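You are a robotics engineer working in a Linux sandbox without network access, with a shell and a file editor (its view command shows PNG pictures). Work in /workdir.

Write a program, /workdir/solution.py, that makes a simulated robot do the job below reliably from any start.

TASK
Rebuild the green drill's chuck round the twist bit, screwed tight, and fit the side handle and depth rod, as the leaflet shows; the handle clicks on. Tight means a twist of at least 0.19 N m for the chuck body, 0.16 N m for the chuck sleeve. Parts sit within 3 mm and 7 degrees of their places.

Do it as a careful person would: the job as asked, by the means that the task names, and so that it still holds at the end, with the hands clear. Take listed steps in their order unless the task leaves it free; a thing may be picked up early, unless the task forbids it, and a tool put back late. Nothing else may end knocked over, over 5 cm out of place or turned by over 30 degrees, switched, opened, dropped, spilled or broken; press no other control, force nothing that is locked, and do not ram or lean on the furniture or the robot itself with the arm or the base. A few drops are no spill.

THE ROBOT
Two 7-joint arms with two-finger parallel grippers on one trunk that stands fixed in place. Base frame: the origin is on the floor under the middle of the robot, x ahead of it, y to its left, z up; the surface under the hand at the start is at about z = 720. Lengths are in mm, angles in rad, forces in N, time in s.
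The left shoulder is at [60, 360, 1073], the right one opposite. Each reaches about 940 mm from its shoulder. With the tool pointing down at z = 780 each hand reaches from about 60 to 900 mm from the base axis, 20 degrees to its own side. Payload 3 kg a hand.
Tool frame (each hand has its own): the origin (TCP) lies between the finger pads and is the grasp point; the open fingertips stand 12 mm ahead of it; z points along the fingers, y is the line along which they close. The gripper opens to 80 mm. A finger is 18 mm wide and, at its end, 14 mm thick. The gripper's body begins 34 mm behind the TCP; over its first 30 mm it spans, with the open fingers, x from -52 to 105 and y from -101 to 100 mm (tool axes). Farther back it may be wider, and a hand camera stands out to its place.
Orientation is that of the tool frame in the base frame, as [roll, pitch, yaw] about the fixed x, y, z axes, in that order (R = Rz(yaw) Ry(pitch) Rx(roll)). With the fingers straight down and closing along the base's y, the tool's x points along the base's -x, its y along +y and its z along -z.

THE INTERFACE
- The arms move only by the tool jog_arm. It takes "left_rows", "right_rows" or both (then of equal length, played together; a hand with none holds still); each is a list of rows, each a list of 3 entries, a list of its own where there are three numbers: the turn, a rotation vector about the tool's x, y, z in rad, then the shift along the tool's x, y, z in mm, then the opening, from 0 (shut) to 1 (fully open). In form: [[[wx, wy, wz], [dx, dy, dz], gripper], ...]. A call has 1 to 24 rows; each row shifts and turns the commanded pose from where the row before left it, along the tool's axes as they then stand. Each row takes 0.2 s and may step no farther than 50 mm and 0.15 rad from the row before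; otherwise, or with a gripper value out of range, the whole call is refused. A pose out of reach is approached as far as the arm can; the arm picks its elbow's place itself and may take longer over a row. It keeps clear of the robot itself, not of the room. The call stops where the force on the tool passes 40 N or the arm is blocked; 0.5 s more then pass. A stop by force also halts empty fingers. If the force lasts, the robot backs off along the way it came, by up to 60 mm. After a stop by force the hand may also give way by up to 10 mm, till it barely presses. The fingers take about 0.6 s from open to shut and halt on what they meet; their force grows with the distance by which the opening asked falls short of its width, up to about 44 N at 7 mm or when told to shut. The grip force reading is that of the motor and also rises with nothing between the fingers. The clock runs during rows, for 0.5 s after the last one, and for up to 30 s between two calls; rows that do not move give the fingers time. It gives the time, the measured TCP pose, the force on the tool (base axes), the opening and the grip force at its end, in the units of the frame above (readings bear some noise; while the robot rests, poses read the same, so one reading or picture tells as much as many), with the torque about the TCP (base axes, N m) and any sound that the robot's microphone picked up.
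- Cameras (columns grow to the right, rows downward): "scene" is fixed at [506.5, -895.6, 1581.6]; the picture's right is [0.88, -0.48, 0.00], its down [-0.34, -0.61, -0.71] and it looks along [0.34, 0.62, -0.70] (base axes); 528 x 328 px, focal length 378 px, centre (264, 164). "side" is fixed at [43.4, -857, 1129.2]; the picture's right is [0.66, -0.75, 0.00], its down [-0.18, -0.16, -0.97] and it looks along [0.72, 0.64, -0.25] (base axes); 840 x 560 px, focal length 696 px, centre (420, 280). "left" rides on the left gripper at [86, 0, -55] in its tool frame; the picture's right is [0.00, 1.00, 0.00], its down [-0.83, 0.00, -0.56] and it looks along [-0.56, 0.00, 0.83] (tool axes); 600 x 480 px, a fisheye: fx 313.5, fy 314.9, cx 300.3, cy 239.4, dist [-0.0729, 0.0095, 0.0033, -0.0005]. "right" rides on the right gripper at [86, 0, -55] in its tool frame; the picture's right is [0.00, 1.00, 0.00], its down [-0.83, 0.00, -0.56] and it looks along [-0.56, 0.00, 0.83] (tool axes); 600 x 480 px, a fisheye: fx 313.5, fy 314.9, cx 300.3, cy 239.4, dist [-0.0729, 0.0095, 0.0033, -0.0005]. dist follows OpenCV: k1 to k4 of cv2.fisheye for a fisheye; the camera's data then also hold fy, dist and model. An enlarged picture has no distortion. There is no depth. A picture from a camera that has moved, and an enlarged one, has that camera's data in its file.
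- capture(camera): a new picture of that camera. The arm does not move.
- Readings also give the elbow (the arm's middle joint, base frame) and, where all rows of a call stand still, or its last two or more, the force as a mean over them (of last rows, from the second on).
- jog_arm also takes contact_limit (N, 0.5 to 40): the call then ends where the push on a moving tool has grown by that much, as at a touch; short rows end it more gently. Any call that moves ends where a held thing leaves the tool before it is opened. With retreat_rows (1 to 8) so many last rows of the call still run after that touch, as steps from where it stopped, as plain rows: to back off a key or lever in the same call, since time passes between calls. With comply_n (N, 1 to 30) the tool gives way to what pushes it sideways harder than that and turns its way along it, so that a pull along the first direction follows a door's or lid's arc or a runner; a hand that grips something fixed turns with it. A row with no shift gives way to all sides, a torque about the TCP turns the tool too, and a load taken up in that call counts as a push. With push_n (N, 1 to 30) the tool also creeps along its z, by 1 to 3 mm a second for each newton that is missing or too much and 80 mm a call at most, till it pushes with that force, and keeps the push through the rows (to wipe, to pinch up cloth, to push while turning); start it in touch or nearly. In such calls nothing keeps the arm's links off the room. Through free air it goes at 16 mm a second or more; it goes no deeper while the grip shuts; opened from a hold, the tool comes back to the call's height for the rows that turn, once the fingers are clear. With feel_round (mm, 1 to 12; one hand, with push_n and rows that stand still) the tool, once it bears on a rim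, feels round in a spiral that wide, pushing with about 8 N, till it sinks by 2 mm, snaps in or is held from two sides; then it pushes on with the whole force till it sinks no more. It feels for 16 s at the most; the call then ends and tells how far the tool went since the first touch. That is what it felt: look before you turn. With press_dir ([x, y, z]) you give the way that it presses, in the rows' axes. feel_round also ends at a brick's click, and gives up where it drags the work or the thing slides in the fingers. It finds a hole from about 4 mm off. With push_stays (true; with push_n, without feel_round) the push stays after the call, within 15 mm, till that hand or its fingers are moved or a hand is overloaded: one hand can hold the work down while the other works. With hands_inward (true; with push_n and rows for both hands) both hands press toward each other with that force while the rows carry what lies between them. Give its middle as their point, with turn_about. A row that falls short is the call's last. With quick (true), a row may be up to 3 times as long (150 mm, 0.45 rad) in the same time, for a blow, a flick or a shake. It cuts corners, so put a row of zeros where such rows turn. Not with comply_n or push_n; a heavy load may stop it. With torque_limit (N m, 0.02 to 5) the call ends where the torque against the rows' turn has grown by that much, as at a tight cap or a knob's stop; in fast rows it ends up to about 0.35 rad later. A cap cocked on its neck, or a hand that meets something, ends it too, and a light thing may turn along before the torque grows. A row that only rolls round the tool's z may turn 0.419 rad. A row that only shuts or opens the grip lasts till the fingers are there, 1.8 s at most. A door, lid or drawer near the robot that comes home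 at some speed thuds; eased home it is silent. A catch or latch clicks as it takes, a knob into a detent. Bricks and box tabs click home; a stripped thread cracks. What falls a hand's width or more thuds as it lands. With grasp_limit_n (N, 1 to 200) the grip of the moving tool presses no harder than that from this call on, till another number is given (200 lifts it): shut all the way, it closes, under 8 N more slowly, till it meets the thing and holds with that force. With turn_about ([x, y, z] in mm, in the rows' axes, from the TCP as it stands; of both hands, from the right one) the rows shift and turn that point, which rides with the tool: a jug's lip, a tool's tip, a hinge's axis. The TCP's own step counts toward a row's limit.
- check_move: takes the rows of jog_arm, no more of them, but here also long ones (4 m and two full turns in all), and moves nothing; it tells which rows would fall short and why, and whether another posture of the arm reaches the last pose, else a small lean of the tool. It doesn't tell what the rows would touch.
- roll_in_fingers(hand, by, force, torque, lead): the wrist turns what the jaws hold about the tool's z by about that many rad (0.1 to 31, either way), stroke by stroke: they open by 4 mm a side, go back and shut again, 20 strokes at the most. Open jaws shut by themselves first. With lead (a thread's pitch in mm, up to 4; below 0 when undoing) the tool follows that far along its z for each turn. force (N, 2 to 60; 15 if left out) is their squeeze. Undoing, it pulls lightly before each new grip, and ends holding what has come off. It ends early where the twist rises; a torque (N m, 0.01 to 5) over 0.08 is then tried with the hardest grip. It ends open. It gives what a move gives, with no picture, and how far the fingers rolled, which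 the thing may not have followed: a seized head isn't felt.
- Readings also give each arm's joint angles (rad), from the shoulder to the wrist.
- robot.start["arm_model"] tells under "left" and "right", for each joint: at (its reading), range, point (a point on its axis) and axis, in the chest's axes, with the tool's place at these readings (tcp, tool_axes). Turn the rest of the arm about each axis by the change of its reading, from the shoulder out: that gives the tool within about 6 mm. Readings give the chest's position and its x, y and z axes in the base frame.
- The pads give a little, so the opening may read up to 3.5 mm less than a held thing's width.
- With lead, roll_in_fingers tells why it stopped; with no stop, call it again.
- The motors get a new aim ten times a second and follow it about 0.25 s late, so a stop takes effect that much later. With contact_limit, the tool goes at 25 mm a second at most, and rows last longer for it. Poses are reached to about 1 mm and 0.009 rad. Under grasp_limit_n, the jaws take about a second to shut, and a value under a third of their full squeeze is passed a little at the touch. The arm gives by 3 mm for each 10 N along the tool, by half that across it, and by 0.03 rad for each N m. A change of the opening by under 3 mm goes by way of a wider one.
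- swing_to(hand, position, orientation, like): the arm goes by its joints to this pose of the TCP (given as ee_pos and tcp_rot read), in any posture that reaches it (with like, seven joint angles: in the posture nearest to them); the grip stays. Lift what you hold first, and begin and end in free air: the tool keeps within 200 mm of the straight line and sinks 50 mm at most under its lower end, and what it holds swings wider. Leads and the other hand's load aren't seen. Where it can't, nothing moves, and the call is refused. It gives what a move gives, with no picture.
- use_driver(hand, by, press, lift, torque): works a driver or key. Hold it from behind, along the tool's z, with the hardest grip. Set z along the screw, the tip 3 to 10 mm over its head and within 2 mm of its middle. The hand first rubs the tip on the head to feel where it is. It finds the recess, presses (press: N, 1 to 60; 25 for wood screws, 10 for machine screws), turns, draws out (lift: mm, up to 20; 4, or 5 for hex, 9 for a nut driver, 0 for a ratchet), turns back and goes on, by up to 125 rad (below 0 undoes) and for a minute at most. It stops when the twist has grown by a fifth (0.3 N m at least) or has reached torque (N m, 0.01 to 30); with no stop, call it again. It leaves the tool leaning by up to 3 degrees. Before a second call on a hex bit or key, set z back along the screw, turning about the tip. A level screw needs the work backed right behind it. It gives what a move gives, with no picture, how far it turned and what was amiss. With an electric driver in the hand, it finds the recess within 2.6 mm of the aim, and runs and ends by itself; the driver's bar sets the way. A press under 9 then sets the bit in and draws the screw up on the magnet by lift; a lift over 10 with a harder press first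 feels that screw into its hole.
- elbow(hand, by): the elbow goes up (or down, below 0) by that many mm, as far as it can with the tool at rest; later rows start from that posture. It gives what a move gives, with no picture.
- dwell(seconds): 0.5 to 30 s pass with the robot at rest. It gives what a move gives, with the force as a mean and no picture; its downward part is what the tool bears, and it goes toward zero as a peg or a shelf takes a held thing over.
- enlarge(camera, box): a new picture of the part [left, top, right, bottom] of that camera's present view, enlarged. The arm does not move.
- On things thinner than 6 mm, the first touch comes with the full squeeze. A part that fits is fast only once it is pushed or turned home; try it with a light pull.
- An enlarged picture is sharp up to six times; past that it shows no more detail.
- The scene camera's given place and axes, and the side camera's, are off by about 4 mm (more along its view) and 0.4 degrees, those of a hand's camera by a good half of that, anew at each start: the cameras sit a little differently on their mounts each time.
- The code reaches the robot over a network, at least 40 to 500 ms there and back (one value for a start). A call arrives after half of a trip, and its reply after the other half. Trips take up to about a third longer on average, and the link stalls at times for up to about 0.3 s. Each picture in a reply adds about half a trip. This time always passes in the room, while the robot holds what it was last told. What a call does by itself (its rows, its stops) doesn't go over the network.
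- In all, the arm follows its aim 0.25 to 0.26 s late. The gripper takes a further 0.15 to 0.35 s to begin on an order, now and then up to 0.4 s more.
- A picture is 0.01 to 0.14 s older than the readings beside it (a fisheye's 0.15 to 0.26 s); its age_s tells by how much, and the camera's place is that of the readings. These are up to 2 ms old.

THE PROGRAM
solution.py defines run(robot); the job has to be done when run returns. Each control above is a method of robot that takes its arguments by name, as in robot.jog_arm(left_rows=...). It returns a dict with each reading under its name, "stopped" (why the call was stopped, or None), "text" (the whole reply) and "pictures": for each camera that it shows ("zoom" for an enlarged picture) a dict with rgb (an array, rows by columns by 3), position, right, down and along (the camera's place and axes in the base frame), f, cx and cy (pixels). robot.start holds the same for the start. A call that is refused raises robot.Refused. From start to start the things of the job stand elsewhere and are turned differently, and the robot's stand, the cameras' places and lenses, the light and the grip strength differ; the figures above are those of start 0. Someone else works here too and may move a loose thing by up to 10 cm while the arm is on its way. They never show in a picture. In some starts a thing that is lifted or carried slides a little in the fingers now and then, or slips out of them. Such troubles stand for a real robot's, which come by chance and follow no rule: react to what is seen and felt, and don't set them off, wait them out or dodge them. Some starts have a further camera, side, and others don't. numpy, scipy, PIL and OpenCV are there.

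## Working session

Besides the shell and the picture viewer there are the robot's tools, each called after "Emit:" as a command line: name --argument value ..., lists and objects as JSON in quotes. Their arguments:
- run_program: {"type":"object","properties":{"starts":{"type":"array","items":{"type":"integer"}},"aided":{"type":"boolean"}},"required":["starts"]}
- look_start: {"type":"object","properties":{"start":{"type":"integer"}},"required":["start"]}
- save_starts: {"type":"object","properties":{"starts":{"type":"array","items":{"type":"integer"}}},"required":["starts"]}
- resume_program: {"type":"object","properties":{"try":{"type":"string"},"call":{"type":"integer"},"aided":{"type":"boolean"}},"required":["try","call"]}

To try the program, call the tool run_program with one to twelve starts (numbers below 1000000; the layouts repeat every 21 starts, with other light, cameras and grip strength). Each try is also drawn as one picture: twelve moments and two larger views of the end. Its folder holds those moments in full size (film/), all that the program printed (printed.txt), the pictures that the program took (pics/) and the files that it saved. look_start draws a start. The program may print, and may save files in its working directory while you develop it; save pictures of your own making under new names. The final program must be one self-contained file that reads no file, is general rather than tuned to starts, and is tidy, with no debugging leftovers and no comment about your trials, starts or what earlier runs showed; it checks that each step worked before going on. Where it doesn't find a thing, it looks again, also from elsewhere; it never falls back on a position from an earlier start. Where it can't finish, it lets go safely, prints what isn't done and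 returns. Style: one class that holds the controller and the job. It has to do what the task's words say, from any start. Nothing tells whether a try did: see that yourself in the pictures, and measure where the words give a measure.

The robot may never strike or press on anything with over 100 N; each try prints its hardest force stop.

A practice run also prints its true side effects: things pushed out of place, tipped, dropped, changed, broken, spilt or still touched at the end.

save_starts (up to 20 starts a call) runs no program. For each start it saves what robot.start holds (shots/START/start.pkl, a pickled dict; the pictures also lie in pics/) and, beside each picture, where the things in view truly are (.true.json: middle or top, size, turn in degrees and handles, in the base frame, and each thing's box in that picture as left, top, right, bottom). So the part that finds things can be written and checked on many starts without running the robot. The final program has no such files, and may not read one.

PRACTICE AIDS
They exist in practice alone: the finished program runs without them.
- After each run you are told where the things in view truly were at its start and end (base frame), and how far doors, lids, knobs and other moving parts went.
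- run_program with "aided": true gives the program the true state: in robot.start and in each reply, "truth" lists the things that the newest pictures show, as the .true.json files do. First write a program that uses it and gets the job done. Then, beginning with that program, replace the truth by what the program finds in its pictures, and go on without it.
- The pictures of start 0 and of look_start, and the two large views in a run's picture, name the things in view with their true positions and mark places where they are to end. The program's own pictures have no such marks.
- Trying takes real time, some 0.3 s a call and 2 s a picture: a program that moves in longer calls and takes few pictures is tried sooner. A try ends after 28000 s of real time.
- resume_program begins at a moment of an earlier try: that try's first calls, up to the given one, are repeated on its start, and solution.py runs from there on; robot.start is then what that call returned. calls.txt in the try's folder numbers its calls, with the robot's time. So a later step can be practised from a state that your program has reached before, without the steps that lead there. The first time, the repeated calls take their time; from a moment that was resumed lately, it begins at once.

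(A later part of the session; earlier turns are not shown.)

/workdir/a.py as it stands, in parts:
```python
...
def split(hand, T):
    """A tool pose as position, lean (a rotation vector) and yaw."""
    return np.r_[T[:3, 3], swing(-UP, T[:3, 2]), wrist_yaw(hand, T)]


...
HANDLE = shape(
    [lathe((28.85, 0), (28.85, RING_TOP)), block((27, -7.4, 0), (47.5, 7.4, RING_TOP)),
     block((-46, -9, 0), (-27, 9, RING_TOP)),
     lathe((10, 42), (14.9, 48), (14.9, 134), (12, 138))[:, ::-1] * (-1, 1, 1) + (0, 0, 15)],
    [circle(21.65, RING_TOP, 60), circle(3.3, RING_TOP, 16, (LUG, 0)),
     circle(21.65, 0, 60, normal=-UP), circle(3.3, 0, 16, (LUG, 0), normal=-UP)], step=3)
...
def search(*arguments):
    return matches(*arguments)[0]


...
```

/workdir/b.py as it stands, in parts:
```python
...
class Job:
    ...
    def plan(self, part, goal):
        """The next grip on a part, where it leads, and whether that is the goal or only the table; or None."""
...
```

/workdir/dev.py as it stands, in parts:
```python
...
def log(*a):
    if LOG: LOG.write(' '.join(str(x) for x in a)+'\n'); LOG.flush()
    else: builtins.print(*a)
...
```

View /workdir/tmp/m.png

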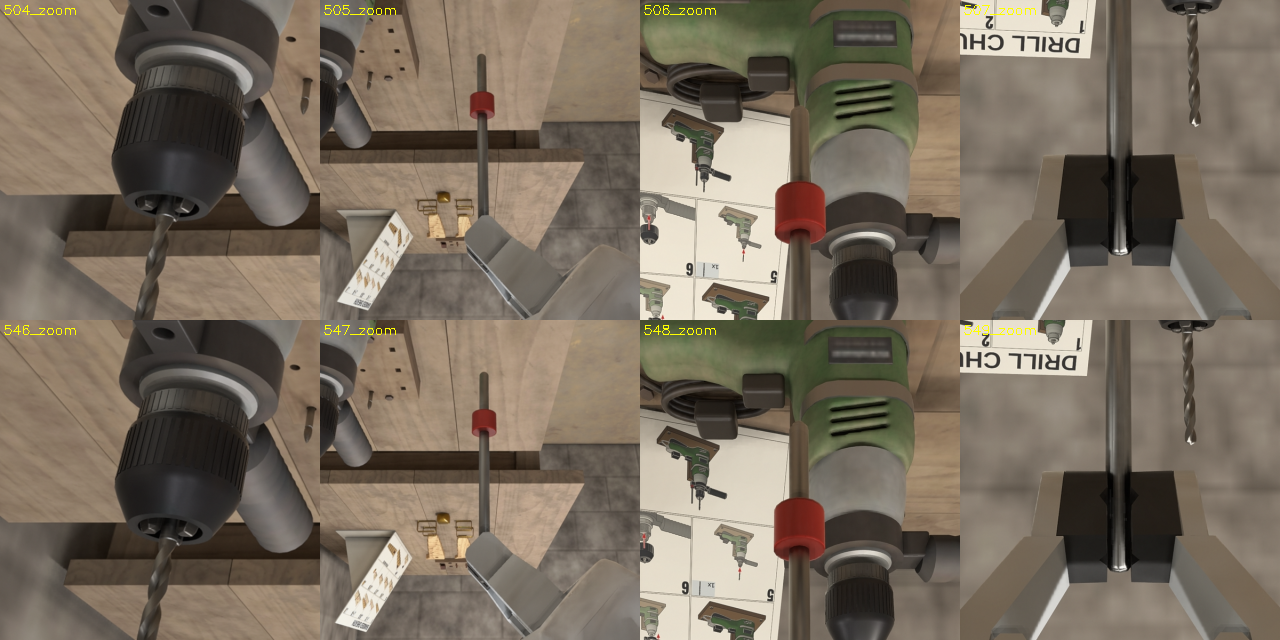

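```bash
cd /workdir; cat k2.py; cat > k3.py <<'E'
# rod pecks: count, and the hand's xy at contact vs at the bottom
from dev import *
import re
for r in sorted(sum([glob.glob(f'runs/{p}_*') for p in sys.argv[1:]],[])):
    try: L=open(r+'/log.txt').read().split('\n')
    except Exception: continue
    out=[]
    for i,l in enumerate(L):
        if l.startswith('  plan'): plan=l.split()
        if 'sits HANDLE' in l: hy=re.search(r'yaw(\S+)',l)[1]+'/'+re.search(r'true yaw(\S+)',l)[1]
        if 'stick_in<fit_rod' in l and 'cl=3' in l:
            P=lambda l:np.array(re.search(r'p=\[([^\]]*)',l)[1].split(),float)
            out.append(f"{plan[3][0]}{plan[5]} {P(L[i-1])[:2]}>{np.round(P(l)[:2]-P(L[i-1])[:2],1)}z{P(l)[2]:.0f}")
    print(r[5:],hy,' | '.join(out))
E
python k3.py 036 037 038 | cut -c1-220
```

```text
# foot position by the readings at the start of each rod/bit insertion
from dev import *
import re
for r in sorted(glob.glob('runs/02[3568]*')+glob.glob('runs/03[5-9]*')):
    try: V=views(r[5:]); L=open(r+'/log.txt').read().split('\n')
    except Exception: continue
    for i,l in enumerate(L):
        m=re.match(r'#(\d+) t=\S+ insert<fit_(rod)  (\w+)=',l)
        if not m: continue
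        n=int(m[1]); h=m[3]
        fits=[x for x in L[:i] if '_hold' in x and ' fit ' in x]; k=int(fits[-1].split()[1]); fits=[x for x in fits if int(x.split()[1])==k]
        best=max(fits,key=lambda x:float(re.search(r'share=(\S+)',x)[1]))
        foot=np.array(re.search(r'\[([^\]]*)\]',best)[1].split(),float); f=apply(inv(V[k]['T']),foot)
        hs=[x for x in L[:i] if 'sits HANDLE' in x][-1]; yaw=float(re.search(r'yaw(\S+)',hs)[1])
        ns=[x for x in L[:i] if 'NOSE' in x][-1]; c=np.array(re.search(r'\[([^\]]*)\]',ns)[1].split(),float)
        hole=c[:2]+LUG*np.array([np.cos(yaw*DEG),np.sin(yaw*DEG)])
        out=[]
        for q in (n-1,n):
            d=pickle.load(open(f'{r}/rec/{q:04d}.pkl','rb'))[2]; T=pose(d[h+'_ee_pos'],Rot.from_euler('xyz',d[h+'_tcp_rot']).as_matrix())
            out.append(np.round(apply(T,f)-(*hole,c[2]-3.3),1))
        print(r[5:],n,h,*out,'MISS' if out[1][2]>-3 else '',re.search(r'err\[[^\]]*\]',best)[0])
036_start83 -88.3/-88.0 l3 [769. -72.]>[2.4 0.8]z1015
036_start84 -89.2/-89.0 l3 [ 767.7 -169.6]>[-0.6 -0.6]z1046 | l3 [ 770.2 -169.5]>[0.6 1.6]z1045 | l3 [ 766.3 -169.5]>[-0.1  0. ]z1046 | l3 [ 768.2 -167.4]>[ 0.3 -1.2]z1046 | l3 [ 767.5 -170.1]>[ 0.9 -0.3]z1046 | l3 [ 772
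036_start85 -89.4/-89.0 l3 [769.8 -72.6]>[0.  0.1]z1016
036_start86 -90.8/-91.0 l3 [ 768.4 -169.6]>[-1.3 -0.4]z1045 | l3 [ 769.7 -169.9]>[ 0.  -0.6]z1015
036_start87 -89.7/-90.0 l3 [ 769.  -169.9]>[-0.1 -1. ]z1016
036_start88 -90.6/-91.0 
036_start89 -91.4/-91.0 l3 [ 768.9 -169.4]>[-0.5 -0.3]z1017
036_start90 -90.9/-91.0 l3 [ 769.5 -168.8]>[ 0.7 -1. ]z1015
036_start91 -90.8/-91.0 l3 [769.5 -73.5]>[1.  0.2]z1015
036_start92 -90.6/-91.0 
036_start93 -89.9/-90.0 l3 [770.2 -72. ]>[-0.9 -0.8]z1046 | l3 [771.  -70.7]>[0.6 0. ]z1016
036_start94 -88.9/-89.0 l3 [ 770.2 -169.7]>[0.5 0.5]z1018
037_start100 -88.1/-88.0 l2 [ 778.2 -169.3]>[-0.5 -1.6]z1022
037_start101 -88.7/-89.0 l0 [779.1 -70.9]>[0.7 0.2]z1024
037_start102 -89.6/-89.0 l2 [ 777.6 -170.1]>[-0.1 -0.6]z1024
037_start103 -88.9/-89.0 l3 [ 769.4 -122.8]>[ 3.7 -2.8]z1018
037_start104 -90.9/-91.0 l0 [777.9 -69.4]>[0.8 0.3]z1023
037_start109 -89.6/-90.0 l0 [ 775.6 -120.8]>[0.8 0.2]z1023
037_start130 -88.8/-89.0 l0 [ 778.7 -120.7]>[ 0.1 -0.4]z1023
037_start95 -89.1/-89.0 l2 [ 776.8 -168.9]>[ 0.  -1.5]z1022
037_start96 -89.6/-89.0 l3 [ 768.2 -170.5]>[0.  0.4]z1016
037_start97 -89.6/-90.0 r0 [ 780.7 -121. ]>[-0.7 -0.2]z1030
037_start98 -92.1/-92.0 l2 [ 775.6 -169. ]>[-0.2 -0.3]z1022
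037_start99 -89.6/-90.0 l0 [778.5 -70.4]>[-0.7 -0.3]z1022
038_start105 -91.6/-91.0 l3 [ 768.4 -168.7]>[-0.2 -0.7]z1018
038_start106 -89.9/-90.0 l3 [768.9 -72.1]>[ 0.2 -0.2]z1017
038_start107 -88.9/-89.0 
038_start108 -87.7/-88.0 l3 [ 771.1 -169.9]>[ 0.  -0.3]z1017
038_start110 -89.9/-90.0 r3 [ 775.2 -179.3]>[-0.5 -0.3]z1016
038_start111 -90.5/-91.0 r3 [ 777.3 -180.7]>[-0.5 -0.3]z1016
038_start112 -90.4/-90.0 l3 [768.5 -71.6]>[-0.4 -0.4]z1014
038_start113 -91.3/-91.0 
```

```bash
cd /workdir && ls; cmp main.py solution.py && echo same_as_main; cmp runs/045_*/solution.py solution.py && echo same_as_045; wc -l solution.py; ls runs | tail -5
```

```text
__pycache__
a.py
b.py
ba1.py
base.py
build.sh
core.py
d1.py
dev.py
e1.py
e2.py
e3.py
e4.py
e5.py
ed.py
ed1.py
ed2.py
ed3.py
ed4.py
ed5.py
ed6.py
ef.py
exp.py
f1.py
f2.py
f3.py
g1.py
g2.py
g3.py
g4.py
h1.py
h2.py
h3.py
h4.py
h5.py
hs.py
i0.py
i1.py
i2.py
i3.py
i4.py
i5.py
i6.py
i7.py
i8.py
ik.py
j1.py
j2.py
job.py
k1.py
k2.py
k3.py
l1.py
lg.sh
lib.py
main.py
mont.py
n1.py
old
p1.py
p10.py
p2.py
p3.py
p4.py
p5.py
p6.py
p7.py
p8.py
p9.py
pics
pl.sh
q1.py
q2.py
q3.py
q4.py
r1.py
runs
s1.py
s2.py
s3.py
s9.py
shots
sl1.py
sl2.py
sl3.py
solution.py
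st1.py
start0
steps.py
t1.py
t2.py
t3.py
tj.py
tmp
tr.py
tt.py
v1.py
v2.py
w1.py
wrapper.py
same_as_main
1716 solution.py
045_start207
045_start208
045_start209
045_start210
045_start211cmp: invalid --ignore-initial value ‘runs/045_start202/solution.py’
cmp: Try 'cmp --help' for more information.
```

```bash
cd /workdir && sed -n 1,420p solution.py
```

```text
"""Rebuilds the drill's chuck round the twist bit and fits the side handle and the depth rod.

Lengths are in mm and angles in rad. A pose is a 4 x 4 matrix; a hold is the pose of a part in the
tool's frame. Things are found as patches in the hand cameras' pictures and measured by fitting
their edges. A part that no hand can take straight to its place is set down and gripped anew.
"""
from contextlib import suppress
from functools import partial
from itertools import islice, product
from types import SimpleNamespace as Record

import cv2
import numpy as np
from scipy.sparse.csgraph import shortest_path
from scipy.spatial import ConvexHull, cKDTree
from scipy.spatial.transform import Rotation as Rot

DEG = np.pi / 180
UP = np.array([0.0, 0.0, 1.0])
DOWN = np.diag([-1.0, 1.0, -1.0])
SIDE = {'right': 1, 'left': -1}
TABLE = 720.0
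PAD = 3.8                   # the pads' middle along the tool's z
LEAST_ROOM = 3.0            # what the hand keeps from things that it is not to touch


# ---------------------------------------------------------------- poses

def pose(p=(0, 0, 0), turn=(0, 0, 0)):
    T = np.eye(4)
    T[:3, :3] = turn if np.ndim(turn) == 2 else Rot.from_rotvec(turn).as_matrix()
    T[:3, 3] = p
    return T


def upright(p=(0, 0, 0), yaw=0.0):
    return pose(p, yaw * UP)


def inv(T):
    return np.linalg.inv(T)


def apply(T, X):
    return np.asarray(X, float) @ T[:3, :3].T + T[:3, 3]


def shifted(T, by):
    return pose(by) @ T


def raised(T, by):
    return shifted(T, by * UP)


def turned(T, centre, turn):
    return pose(centre, turn) @ shifted(T, -np.asarray(centre))


def yaw_of(T):
    return np.arctan2(T[1, 0], T[0, 0])


def wrap(a, period=2 * np.pi):
    return (a + period / 2) % period - period / 2


def gap(A, B):
    """The distance and the angle between two poses."""
    return np.linalg.norm(A[:3, 3] - B[:3, 3]), Rot.from_matrix(A[:3, :3].T @ B[:3, :3]).magnitude()


def swing(a, b):
    """The shortest turn from the direction a to the direction b, as a rotation vector."""
    axis = np.cross(a, b)
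    size = np.linalg.norm(axis)
    return (axis / size if size > 1e-9 else np.array([0.0, 1.0, 0.0])) * np.arctan2(size, np.dot(a, b))


def tool_at(p, yaw=0.0, lean=0.0, back=PAD):
    """A tool pose with p between the pads. The camera sits opposite to yaw; the fingers lean toward yaw."""
    R = Rot.from_euler('ZY', [yaw, -lean]).as_matrix() @ DOWN
    return pose(np.asarray(p, float) - back * R[:, 2], R)


def wrist_yaw(hand, T):
    """The yaw of one or more tool poses, within that wrist's range."""
    middle = SIDE[hand] * 62 * DEG
    return middle + wrap(np.arctan2(-T[..., 1, 0] - T[..., 0, 1], T[..., 1, 1] - T[..., 0, 0]) - middle)


def split(hand, T):
    """A tool pose as position, lean (a rotation vector) and yaw."""
    return np.r_[T[:3, 3], swing(-UP, T[:3, 2]), wrist_yaw(hand, T)]


def line(hand, A, B, step, turn, eased=False):
    """The poses after A on the straight way to B; if eased, they close up toward both ends."""
    a = split(hand, A)
    d = split(hand, B) - a
    n = max(np.linalg.norm(d[:3]) / step, (np.linalg.norm(d[3:6]) + abs(d[6])) / turn, 0.1)
    n = int(np.ceil(1.5 * n + 1 if eased else n))
    s = np.arange(1, n + 1) / n
    s = s * s * (3 - 2 * s) if eased else s
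    return [pose(v[:3], v[3:6]) @ upright(yaw=v[6]) @ pose(turn=DOWN) for v in a + np.outer(s, d)]


# ---------------------------------------------------------------- shapes
# A shape has convex solids, whose outline is seen, and marks: edges on its faces. An edge is
# sampled as rows of point, direction and the normal of its face.

def lathe(*profile, at=(0, 0)):
    a = np.arange(48) * np.pi / 24
    return np.vstack([np.c_[at[0] + r * np.cos(a), at[1] + r * np.sin(a), np.full(48, z)] for r, z in profile])


def mirrored(*corners):
    return np.array([(x, s * y, z) for x, y, z in corners for s in (-1, 1)], float)


def block(lo, hi):
    return np.array(list(product(*zip(lo, hi))), float)


def circle(r, z, n, at=(0, 0), flank=False, normal=UP):
    a = (np.arange(n) + 0.5) * 2 * np.pi / n
    out = np.c_[np.cos(a), np.sin(a), np.zeros(n)]
    return np.c_[r * out + (*at, z), np.cross(UP, out), out if flank else np.tile(normal, (n, 1))]


def segment(a, b, n, normal=UP):
    a, b = np.array(a, float), np.array(b, float)
    along = np.linspace(0.15, 0.85, n)[:, None]
    return np.c_[a + along * (b - a), np.tile(np.r_[(b - a) / np.linalg.norm(b - a), normal], (n, 1))]


def polygon(corners, n, normal=UP):
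    return np.vstack([segment(a, b, n, normal) for a, b in zip(corners, np.roll(corners, -1, 0))])


def rectangle(lo, hi, z, n, flank=False):
    E = polygon([(lo[0], lo[1], z), (hi[0], lo[1], z), (hi[0], hi[1], z), (lo[0], hi[1], z)], n)
    return np.c_[E[:, :6], np.cross(E[:, 3:6], UP)] if flank else E


def creases(solid, step):
    hull, found = ConvexHull(solid), []
    for i, k in np.ndindex(hull.neighbors.shape):
        a, b = solid[np.delete(hull.simplices[i], k)]
        n, m = hull.equations[[i, hull.neighbors[i, k]], :3]
        if i < hull.neighbors[i, k] and n @ m < 0.98 and np.linalg.norm(a - b) > 2.5:
            found.append(segment(a, b, int(np.linalg.norm(a - b) / step), n + m))
    return np.vstack(found)


def shape(solids=(), marks=(), step=1.5, floor=-np.inf):
    """step: the spacing of the outline's samples; floor: the height under which it is hidden."""
    marks = np.vstack(marks) if len(marks) else np.zeros((0, 9))
    points = np.vstack([*solids, marks[:, :3]])
    return Record(solids=list(solids), marks=marks, step=step, floor=floor, points=points,
                  middle=(points.min(0) + points.max(0)) / 2, size=np.ptp(points, axis=0).max(),
                  long_axis=np.ptp(points, axis=0).argmax())


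def sunk(form, depth):
    """A shape that stands that deep in a hole."""
    return shape(form.solids, step=form.step, floor=depth + 1) if depth else form


def finger_edges(width, side):
    ends = np.array([[(7.91, 9.6, 10.22), (8.49, 9.41, -4.6)], [(9.04, 8.1, -4.82), (-8.88, 8.1, -4.87)],
                     [(8.51, 0, -4.6), (8.49, 9.41, -4.6)], [(-8.46, -0.11, -4.88), (-8.88, 8.1, -4.87)],
                     [(5.85, -0.21, 12.33), (8.34, 14.18, 10.8)], [(8.34, 14.18, 10.8), (8.21, 14.45, -5.25)]])
    return np.vstack([segment(a, b, 14, (1, 0, 0)) for a, b in (ends + (0, width / 2, 0)) * (1, side, 1)])


def finger_solids(width):
    """The fingers and the near part of the gripper's body, as the hand's camera sees them."""
    w = width / 2
    tip = block((-9.3, w - 0.5, -5.5), (9.3, w + 15, 12.8))
    shank = np.vstack([block((-9.5, w + 7.5, -5), (9.5, w + 17, -5)), block((-12, w + 15, -36), (12, w + 32, -22))])
    return [s * (1, side, 1) for s in (tip, shank) for side in (-1, 1)] + [block((-25, -60, -60), (25, 60, -34))]


def hand_boxes(width):
    """Boxes in the tool's frame round the two fingertips, the fingers, the gripper's body, its camera and the wrist."""
    w = width / 2
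    finger = np.array([[(-8.5, w, -5), (8.5, w + 14.5, 12.3)], [(-9.5, w + 8, -13), (9.5, w + 21, -5)],
                       [(-10, w + 10, -34), (10, w + 27, -13)]])
    rest = [[(-25, -103, -112), (25, 103, -34)], [(-30, -70, -112), (30, 70, -60)],
            [(-15, 40, -130), (15, 103, -112)], [(-52, -22, -90), (-25, 22, -46)],
            [(72, -16, -90), (96, 16, -49.5)], [(96, -16, -90), (111, 16, -64)], [(25, -10, -108), (74, 10, -70)],
            [(0, -70, -152), (55, -20, -108)], [(25, -92, -152), (80, -45, -108)], [(-47, -24, -280), (47, 24, -108)],
            [(-24, -47, -280), (24, 47, -108)], [(-37, -37, -280), (37, 37, -108)]]
    return np.array([np.sort(box * (1, side, 1), 0) for box in finger for side in (-1, 1)] + rest)


# The drill's frame lies on top of its collar, with x along the pistol grip.
NOSE_HEIGHT = 220.0
LANE, TABLE_EDGE = -125.0, -250.0       # along the drill's y: the open strip in front of it, and where the table ends
NOSE = shape(marks=[circle(4.9, 16.9, 24), circle(8.9, 3.85, 30, flank=True), circle(8.9, 0, 24, flank=True),
                    circle(19.55, 0, 60, flank=True), circle(21.4, -1.8, 60, flank=True),
                    circle(21.4, -21.9, 60, flank=True), circle(26.9, -21.9, 50, flank=True)])
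PLATE = block((-71, -58, -220), (188, 73, -204))
PLATE_SCREWS = [(175, -45), (-56, -45), (175, 59), (-56, 59)]
DRILL = shape(marks=[np.delete(rectangle(PLATE[0], PLATE[-1], -204, 24), np.s_[48:72], 0), NOSE.marks[::3],
                     *[circle(5, -203, 10, at) for at in PLATE_SCREWS[:3]]])
DRILL_BULK = [lathe((9, 0), (5, 17)), lathe((27, -22), (21.4, 0)),
              lathe((28, -22), (38, -60), (42, -85), (42, -204)), block((30, -24, -204), (160, 24, -135)),
              block((-45, 33, -204), (45, 60, -60)), block((65, 20, -204), (180, 72, -160))]

# The leaflet's frame lies in the middle of its lower edge, with y toward its back.
PAGE = np.array([(-210, 0, 0), (210, 0, 0), (210, 134, 265), (-210, 134, 265)], float)
LEAFLET = shape(marks=[polygon(PAGE, 30, (0, -0.89, 0.45))])
LEAFLET_BULK = np.vstack([PAGE, PAGE[:2] + (0, 193, 0)])

# Each part's frame lies in the middle of its foot (the handle's: under its ring, x toward the lug).
RING_TOP, LUG = 18.3, 39.8
HANDLE = shape(
    [lathe((28.85, 0), (28.85, RING_TOP)), block((27, -7.4, 0), (47.5, 7.4, RING_TOP)),
     block((-46, -9, 0), (-27, 9, RING_TOP)),
     lathe((10, 42), (14.9, 48), (14.9, 134), (12, 138))[:, ::-1] * (-1, 1, 1) + (0, 0, 15)],
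    [circle(21.65, RING_TOP, 60), circle(3.3, RING_TOP, 16, (LUG, 0)),
     circle(21.65, 0, 60, normal=-UP), circle(3.3, 0, 16, (LUG, 0), normal=-UP)], step=3)

BODY_TOP, SLOT, SLOT_DEPTH = 33.0, 9.15, 15.0
SLOTS = [rectangle((4.86, -3.3), (13.44, 3.3), BODY_TOP, 7) @ np.kron(np.eye(3), upright(yaw=k * 120 * DEG)[:3, :3])
         for k in range(3)]
FACE = shape(marks=[circle(3.3, BODY_TOP, 20), circle(14.3, BODY_TOP, 36), *SLOTS])
BODY = shape([lathe((18.4, 0), (19.4, 1), (19.4, 8)), lathe((15.2, 8), (15.2, 32), (14.3, BODY_TOP))],
             [FACE.marks[:56]], step=2)

SLEEVE = shape([lathe((20.5, 0), (21.3, 1.5), (21.3, 21), (14.06, 36))],
               [circle(10.67, 36, 40), circle(14.06, 36, 40)], step=2)

JAW_TILT = 2.3 * DEG        # how a jaw's taper tips it when it is gripped by its front and back
JAW = shape([mirrored((3, 2, 0), (-3, 2, 0), (4, 3, 1.2), (-4, 3, 1.2), (4, 3, 16), (-4, 3, 16)),
             mirrored((4, 3, 16), (4, 3, 18.3), (-3.6, 3, 16), (-6, 0.8, 16), (-0.6, 3, 30.7), (-3.6, 3, 30.7),
                      (-6, 0.8, 30.7), (-1.25, 2.3, 32), (-2.5, 2.3, 32), (-4.9, 0.6, 32))], step=0.6)
CREASED_JAW = shape(JAW.solids, [creases(solid, 0.9) for solid in JAW.solids], JAW.step)

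FLUTED = 0.07               # the least flicker of brightness along the bit's flutes
BIT = shape([lathe((2.6, 0), (2.87, 0.5), (2.87, 91), (0.3, 93))], step=1.2)
ROD = shape([lathe((2.6, 0), (2.96, 0.5), (2.96, 124.5), (2.6, 125)), lathe((7.5, 30), (7.5, 42))], step=1.2)

# The rack's frame lies in the middle of its top, with x along the rows of holes.
RACK_HEIGHT = 34.0
RACK_BULK = block((-85, -45, -RACK_HEIGHT), (85, 45, 0))
HOLES = [(-50, -25, -9), (0, -25, -9), (50, -25, -9), (0, 25, -28), (60, 25, -29)]
RACK_SCREWS = [(75, 0), (-75, 0)]
BURR = lathe((3, 0), (3, 32), at=(-60, 25))
RACK = shape([solid + hole for form, hole in zip((JAW, JAW, JAW, BIT, ROD), HOLES) for solid in form.solids],
             [rectangle(RACK_BULK[0], RACK_BULK[-1], 0, 24),
              rectangle(RACK_BULK[0], RACK_BULK[-1], -RACK_HEIGHT, 20, True),
              *[circle(4.5, 1, 10, at) for at in RACK_SCREWS]], step=4, floor=1)


def edges(form, eye, hiders=()):
    """The edges of a shape that are seen from eye: rows of point and direction."""
    look = form.middle - eye
    look /= np.linalg.norm(look)
    right = np.cross(look, (0.31, 0.52, 0.79))
    right /= np.linalg.norm(right)
    plane = np.c_[right, np.cross(look, right)]

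    def flat(X):
        return (X - eye) @ plane / np.maximum((X - eye) @ look, 1)[:, None]

    def outside(E, hull):
        return (flat(E[:, :3]) @ hull.equations[:, :2].T + hull.equations[:, 2]).max(1) > 1e-3

    hulls = [ConvexHull(flat(s)) for s in form.solids]
    found = [form.marks[((eye - form.marks[:, :3]) * form.marks[:, 6:]).sum(1) > 0, :6]]
    for solid, hull in zip(form.solids, hulls):
        corner = solid[hull.vertices]
        side = np.roll(corner, -1, 0) - corner
        length = np.linalg.norm(side, axis=1)
        s = np.arange(form.step / 2, length.sum(), form.step)
        i = np.searchsorted(np.cumsum(length), s)
        along = side[i] / length[i, None]
        E = np.c_[corner[i] + along * (s - np.cumsum(length)[i] + length[i])[:, None], along]
        for other in hulls:
            if other is not hull:
                E = E[outside(E, other)]
        found.append(E[E[:, 2] > form.floor])
    E = np.vstack(found)
    for solid in hiders:
        E = E[outside(E, ConvexHull(flat(solid)))]
    return E


# ---------------------------------------------------------------- fitting shapes to pictures

def view_of(picture, camera, hiders=()):
    """A picture with its lens, its camera's pose and the solids that may hide a part of it."""
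    return Record(log=cv2.GaussianBlur(np.log(picture['rgb'].astype(np.float32) + 12), (0, 0), 1), camera=camera,
                  f=(picture['f'], picture.get('fy') or picture['f']), dist=picture.get('dist'),
                  centre=(picture['cx'], picture['cy']), hiders=list(hiders), maps={})


def pixels(view, x, y, z):
    """The column and the row of points that are given in the camera's frame."""
    scale = 1 / np.maximum(z, 1)
    if view.dist is not None:
        r = np.hypot(x, y) * scale + 1e-9
        scale = scale * np.arctan(r) * np.polyval([*view.dist[::-1], 1], np.arctan(r) ** 2) / r
    return x * scale * view.f[0] + view.centre[0], y * scale * view.f[1] + view.centre[1]


def project(view, X):
    return np.stack(pixels(view, *np.moveaxis(apply(inv(view.camera), X), -1, 0)), -1)


def seen_edges(view, form, T):
    hiders = [apply(inv(T), s) for s in view.hiders]
    return edges(form, apply(inv(T), view.camera[:3, 3]), hiders)


def in_picture(view, E, T):
    """Where edges lie in a picture, their normals, and which of them are inside it."""
    uv = project(view, apply(T, E[:, :3]))
    along = project(view, apply(T, E[:, :3] + 0.05 * E[:, 3:])) - uv
    along /= np.linalg.norm(along, axis=1, keepdims=True) + 1e-12
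    inside = ((uv > 4) & (uv < np.array(view.log.shape[1::-1]) - 4)).all(1)
    return uv, along[:, ::-1] * (1, -1), inside


def scale_at(view, form, T):
    return view.f[0] / np.linalg.norm(apply(T, form.middle) - view.camera[:3, 3])


def nearest_edges(view, uv, normal, reach):
    """The offset along each normal to the best edge within reach pixels, and that edge's strength."""
    s = np.arange(-int(reach) - 2, int(reach) + 3.0)
    across = np.linspace(-3, 3, 5)[:, None] * (normal[:, None, None, ::-1] * (1, -1))
    at = (uv[:, None, None] + s[:, None, None] * normal[:, None, None] + across - 0.5).astype(np.float32)
    at = at.reshape(len(uv), -1, 2)
    colour = cv2.remap(view.log, at[..., 0], at[..., 1], cv2.INTER_LINEAR, borderMode=cv2.BORDER_REPLICATE)
    colour = colour.reshape(len(uv), len(s), 5, 3).mean(2)
    slope = np.linalg.norm(colour[:, 2:] - colour[:, :-2], axis=2)
    before, here, after = slope[:, :-2], slope[:, 1:-1], slope[:, 2:]
    merit = ((here >= before) & (here >= after)) * np.minimum(here, 0.25) * np.exp(-1.4 * (s[2:-2] / reach) ** 2)
    best = np.arange(len(uv)), merit.argmax(1)
    a, b, c = before[best], here[best], after[best]
    offset = s[2:-2][best[1]] + np.clip(0.5 * (a - c) / (a - 2 * b + c - 1e-9), -0.5, 0.5)
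    return offset, (merit[best] > 0) * np.clip((b - 0.02) / 0.06, 0, 1)


def fit(views, form, T, spread, about=None, reaches=(1.2, 0.8, 0.5, 0.3, 0.2), slack=0.0):
    """Refines the pose T of a shape. spread: how far it may be off (shift, turn) in the frame about;
    slack: by how much each view may show it thicker or thinner than it is.

    Returns the pose and the share of the shape's edges that the pictures bear out."""
    about = upright(apply(T, form.middle)) if about is None else about
    spread = np.asarray(spread, float)

    def placed(x):
        return about @ pose(*(x * spread).reshape(2, 3)) @ inv(about) @ T

    x, share, unit = np.zeros(6), 0.0, np.eye(6 + len(views))
    for reach in reaches:
        found = []
        for view, own in zip(views, unit[6:, 6:]):
            E = seen_edges(view, form, placed(x))
            uv, normal, inside = in_picture(view, E, placed(x))
            if inside.sum() >= 8:
                E, uv, normal, scale = E[inside], uv[inside], normal[inside], scale_at(view, form, T)
                moved = [project(view, apply(placed(x + 1e-3 * e), E[:, :3])) - uv for e in np.eye(6)]
                slopes = np.c_[1e3 * (moved * normal).sum(2).T, np.tile(slack * scale * own, (len(E), 1))]
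                far = max(3.0, reach * scale)
                found.append((slopes, *nearest_edges(view, uv, normal, far), np.full(len(E), far)))
        if not found:
            return T, 0.0
        J, miss, weight, size = map(np.concatenate, zip(*found))
        step = np.zeros(len(unit))
        for _ in range(12):
            w = 0.3 * weight / (1 + (4 * (miss - J @ step) / size) ** 2) ** 1.5
            step = np.linalg.solve(J.T @ (J * w[:, None]) + unit, J.T @ (w * miss) - x @ unit[:6])
        x = x + step[:6]
        share = np.mean(np.minimum(2 * weight, 1) * (abs(miss - J @ step) < 0.6 * size))
    return placed(x), share


def best_fit(views, form, starts, spread, reaches):
    return max((fit(views, form, T, spread, reaches=reaches) for T in starts), key=lambda entry: entry[1])


def edge_maps(view, blur):
    """How clear an edge each pixel of a blurred picture shows, for each of 12 directions; the rim reads 0."""
    if blur not in view.maps:
        soft = cv2.GaussianBlur(view.log, (0, 0), blur) * blur
        x, y = cv2.Sobel(soft, -1, 1, 0), cv2.Sobel(soft, -1, 0, 1)
        products = np.stack([np.einsum('uvc,uvc->uv', *pair) for pair in ((x, x), (x, y), (y, y))])
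        products[:, [0, -1]] = products[:, :, [0, -1]] = 0
        c, s = np.cos(np.arange(12) * np.pi / 12), np.sin(np.arange(12) * np.pi / 12)
        view.maps[blur] = np.tanh(abs(np.tensordot(np.float32(np.c_[c * c, 2 * c * s, s * s]), products, 1)) ** 0.5)
    return view.maps[blur]


def matches(views, form, starts, grain, *spans):
    """Each start pose, shifted by up to each span either way to where its edges match best; the best first."""
    shifts = np.zeros((1, 3))
    for span in np.array(spans, float):
        n = int(np.ceil(np.linalg.norm(span) / grain))
        shifts = (shifts[:, None] + np.linspace(-1, 1, 2 * n + 1)[:, None] * span).reshape(-1, 3)
    merit = np.zeros((len(starts), len(shifts)))
    for view in views:
        maps = edge_maps(view, max(1, round(0.6 * grain * scale_at(view, form, starts[0]))))
        moves = np.float32(shifts @ view.camera[:3, :3]).T[..., None]
        for i, T in enumerate(starts):
            E = seen_edges(view, form, T)
            E = E[in_picture(view, E, T)[2]]
            if len(E) < 8:
                continue
            E = E[::1 + len(E) // 150]
            direction = np.round(np.arctan2(*in_picture(view, E, T)[1].T[::-1]) * 12 / np.pi).astype(int) % 12
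            u, v = pixels(view, *(np.float32(apply(inv(view.camera) @ T, E[:, :3])).T[:, None] + moves))
            cells = np.ravel_multi_index((direction, v.astype(int), u.astype(int)), maps.shape, 'clip')
            merit[i] += maps.take(cells).mean(1)
    return [shifted(starts[i], shifts[merit[i].argmax()]) for i in np.argsort(-merit.max(1))]
```

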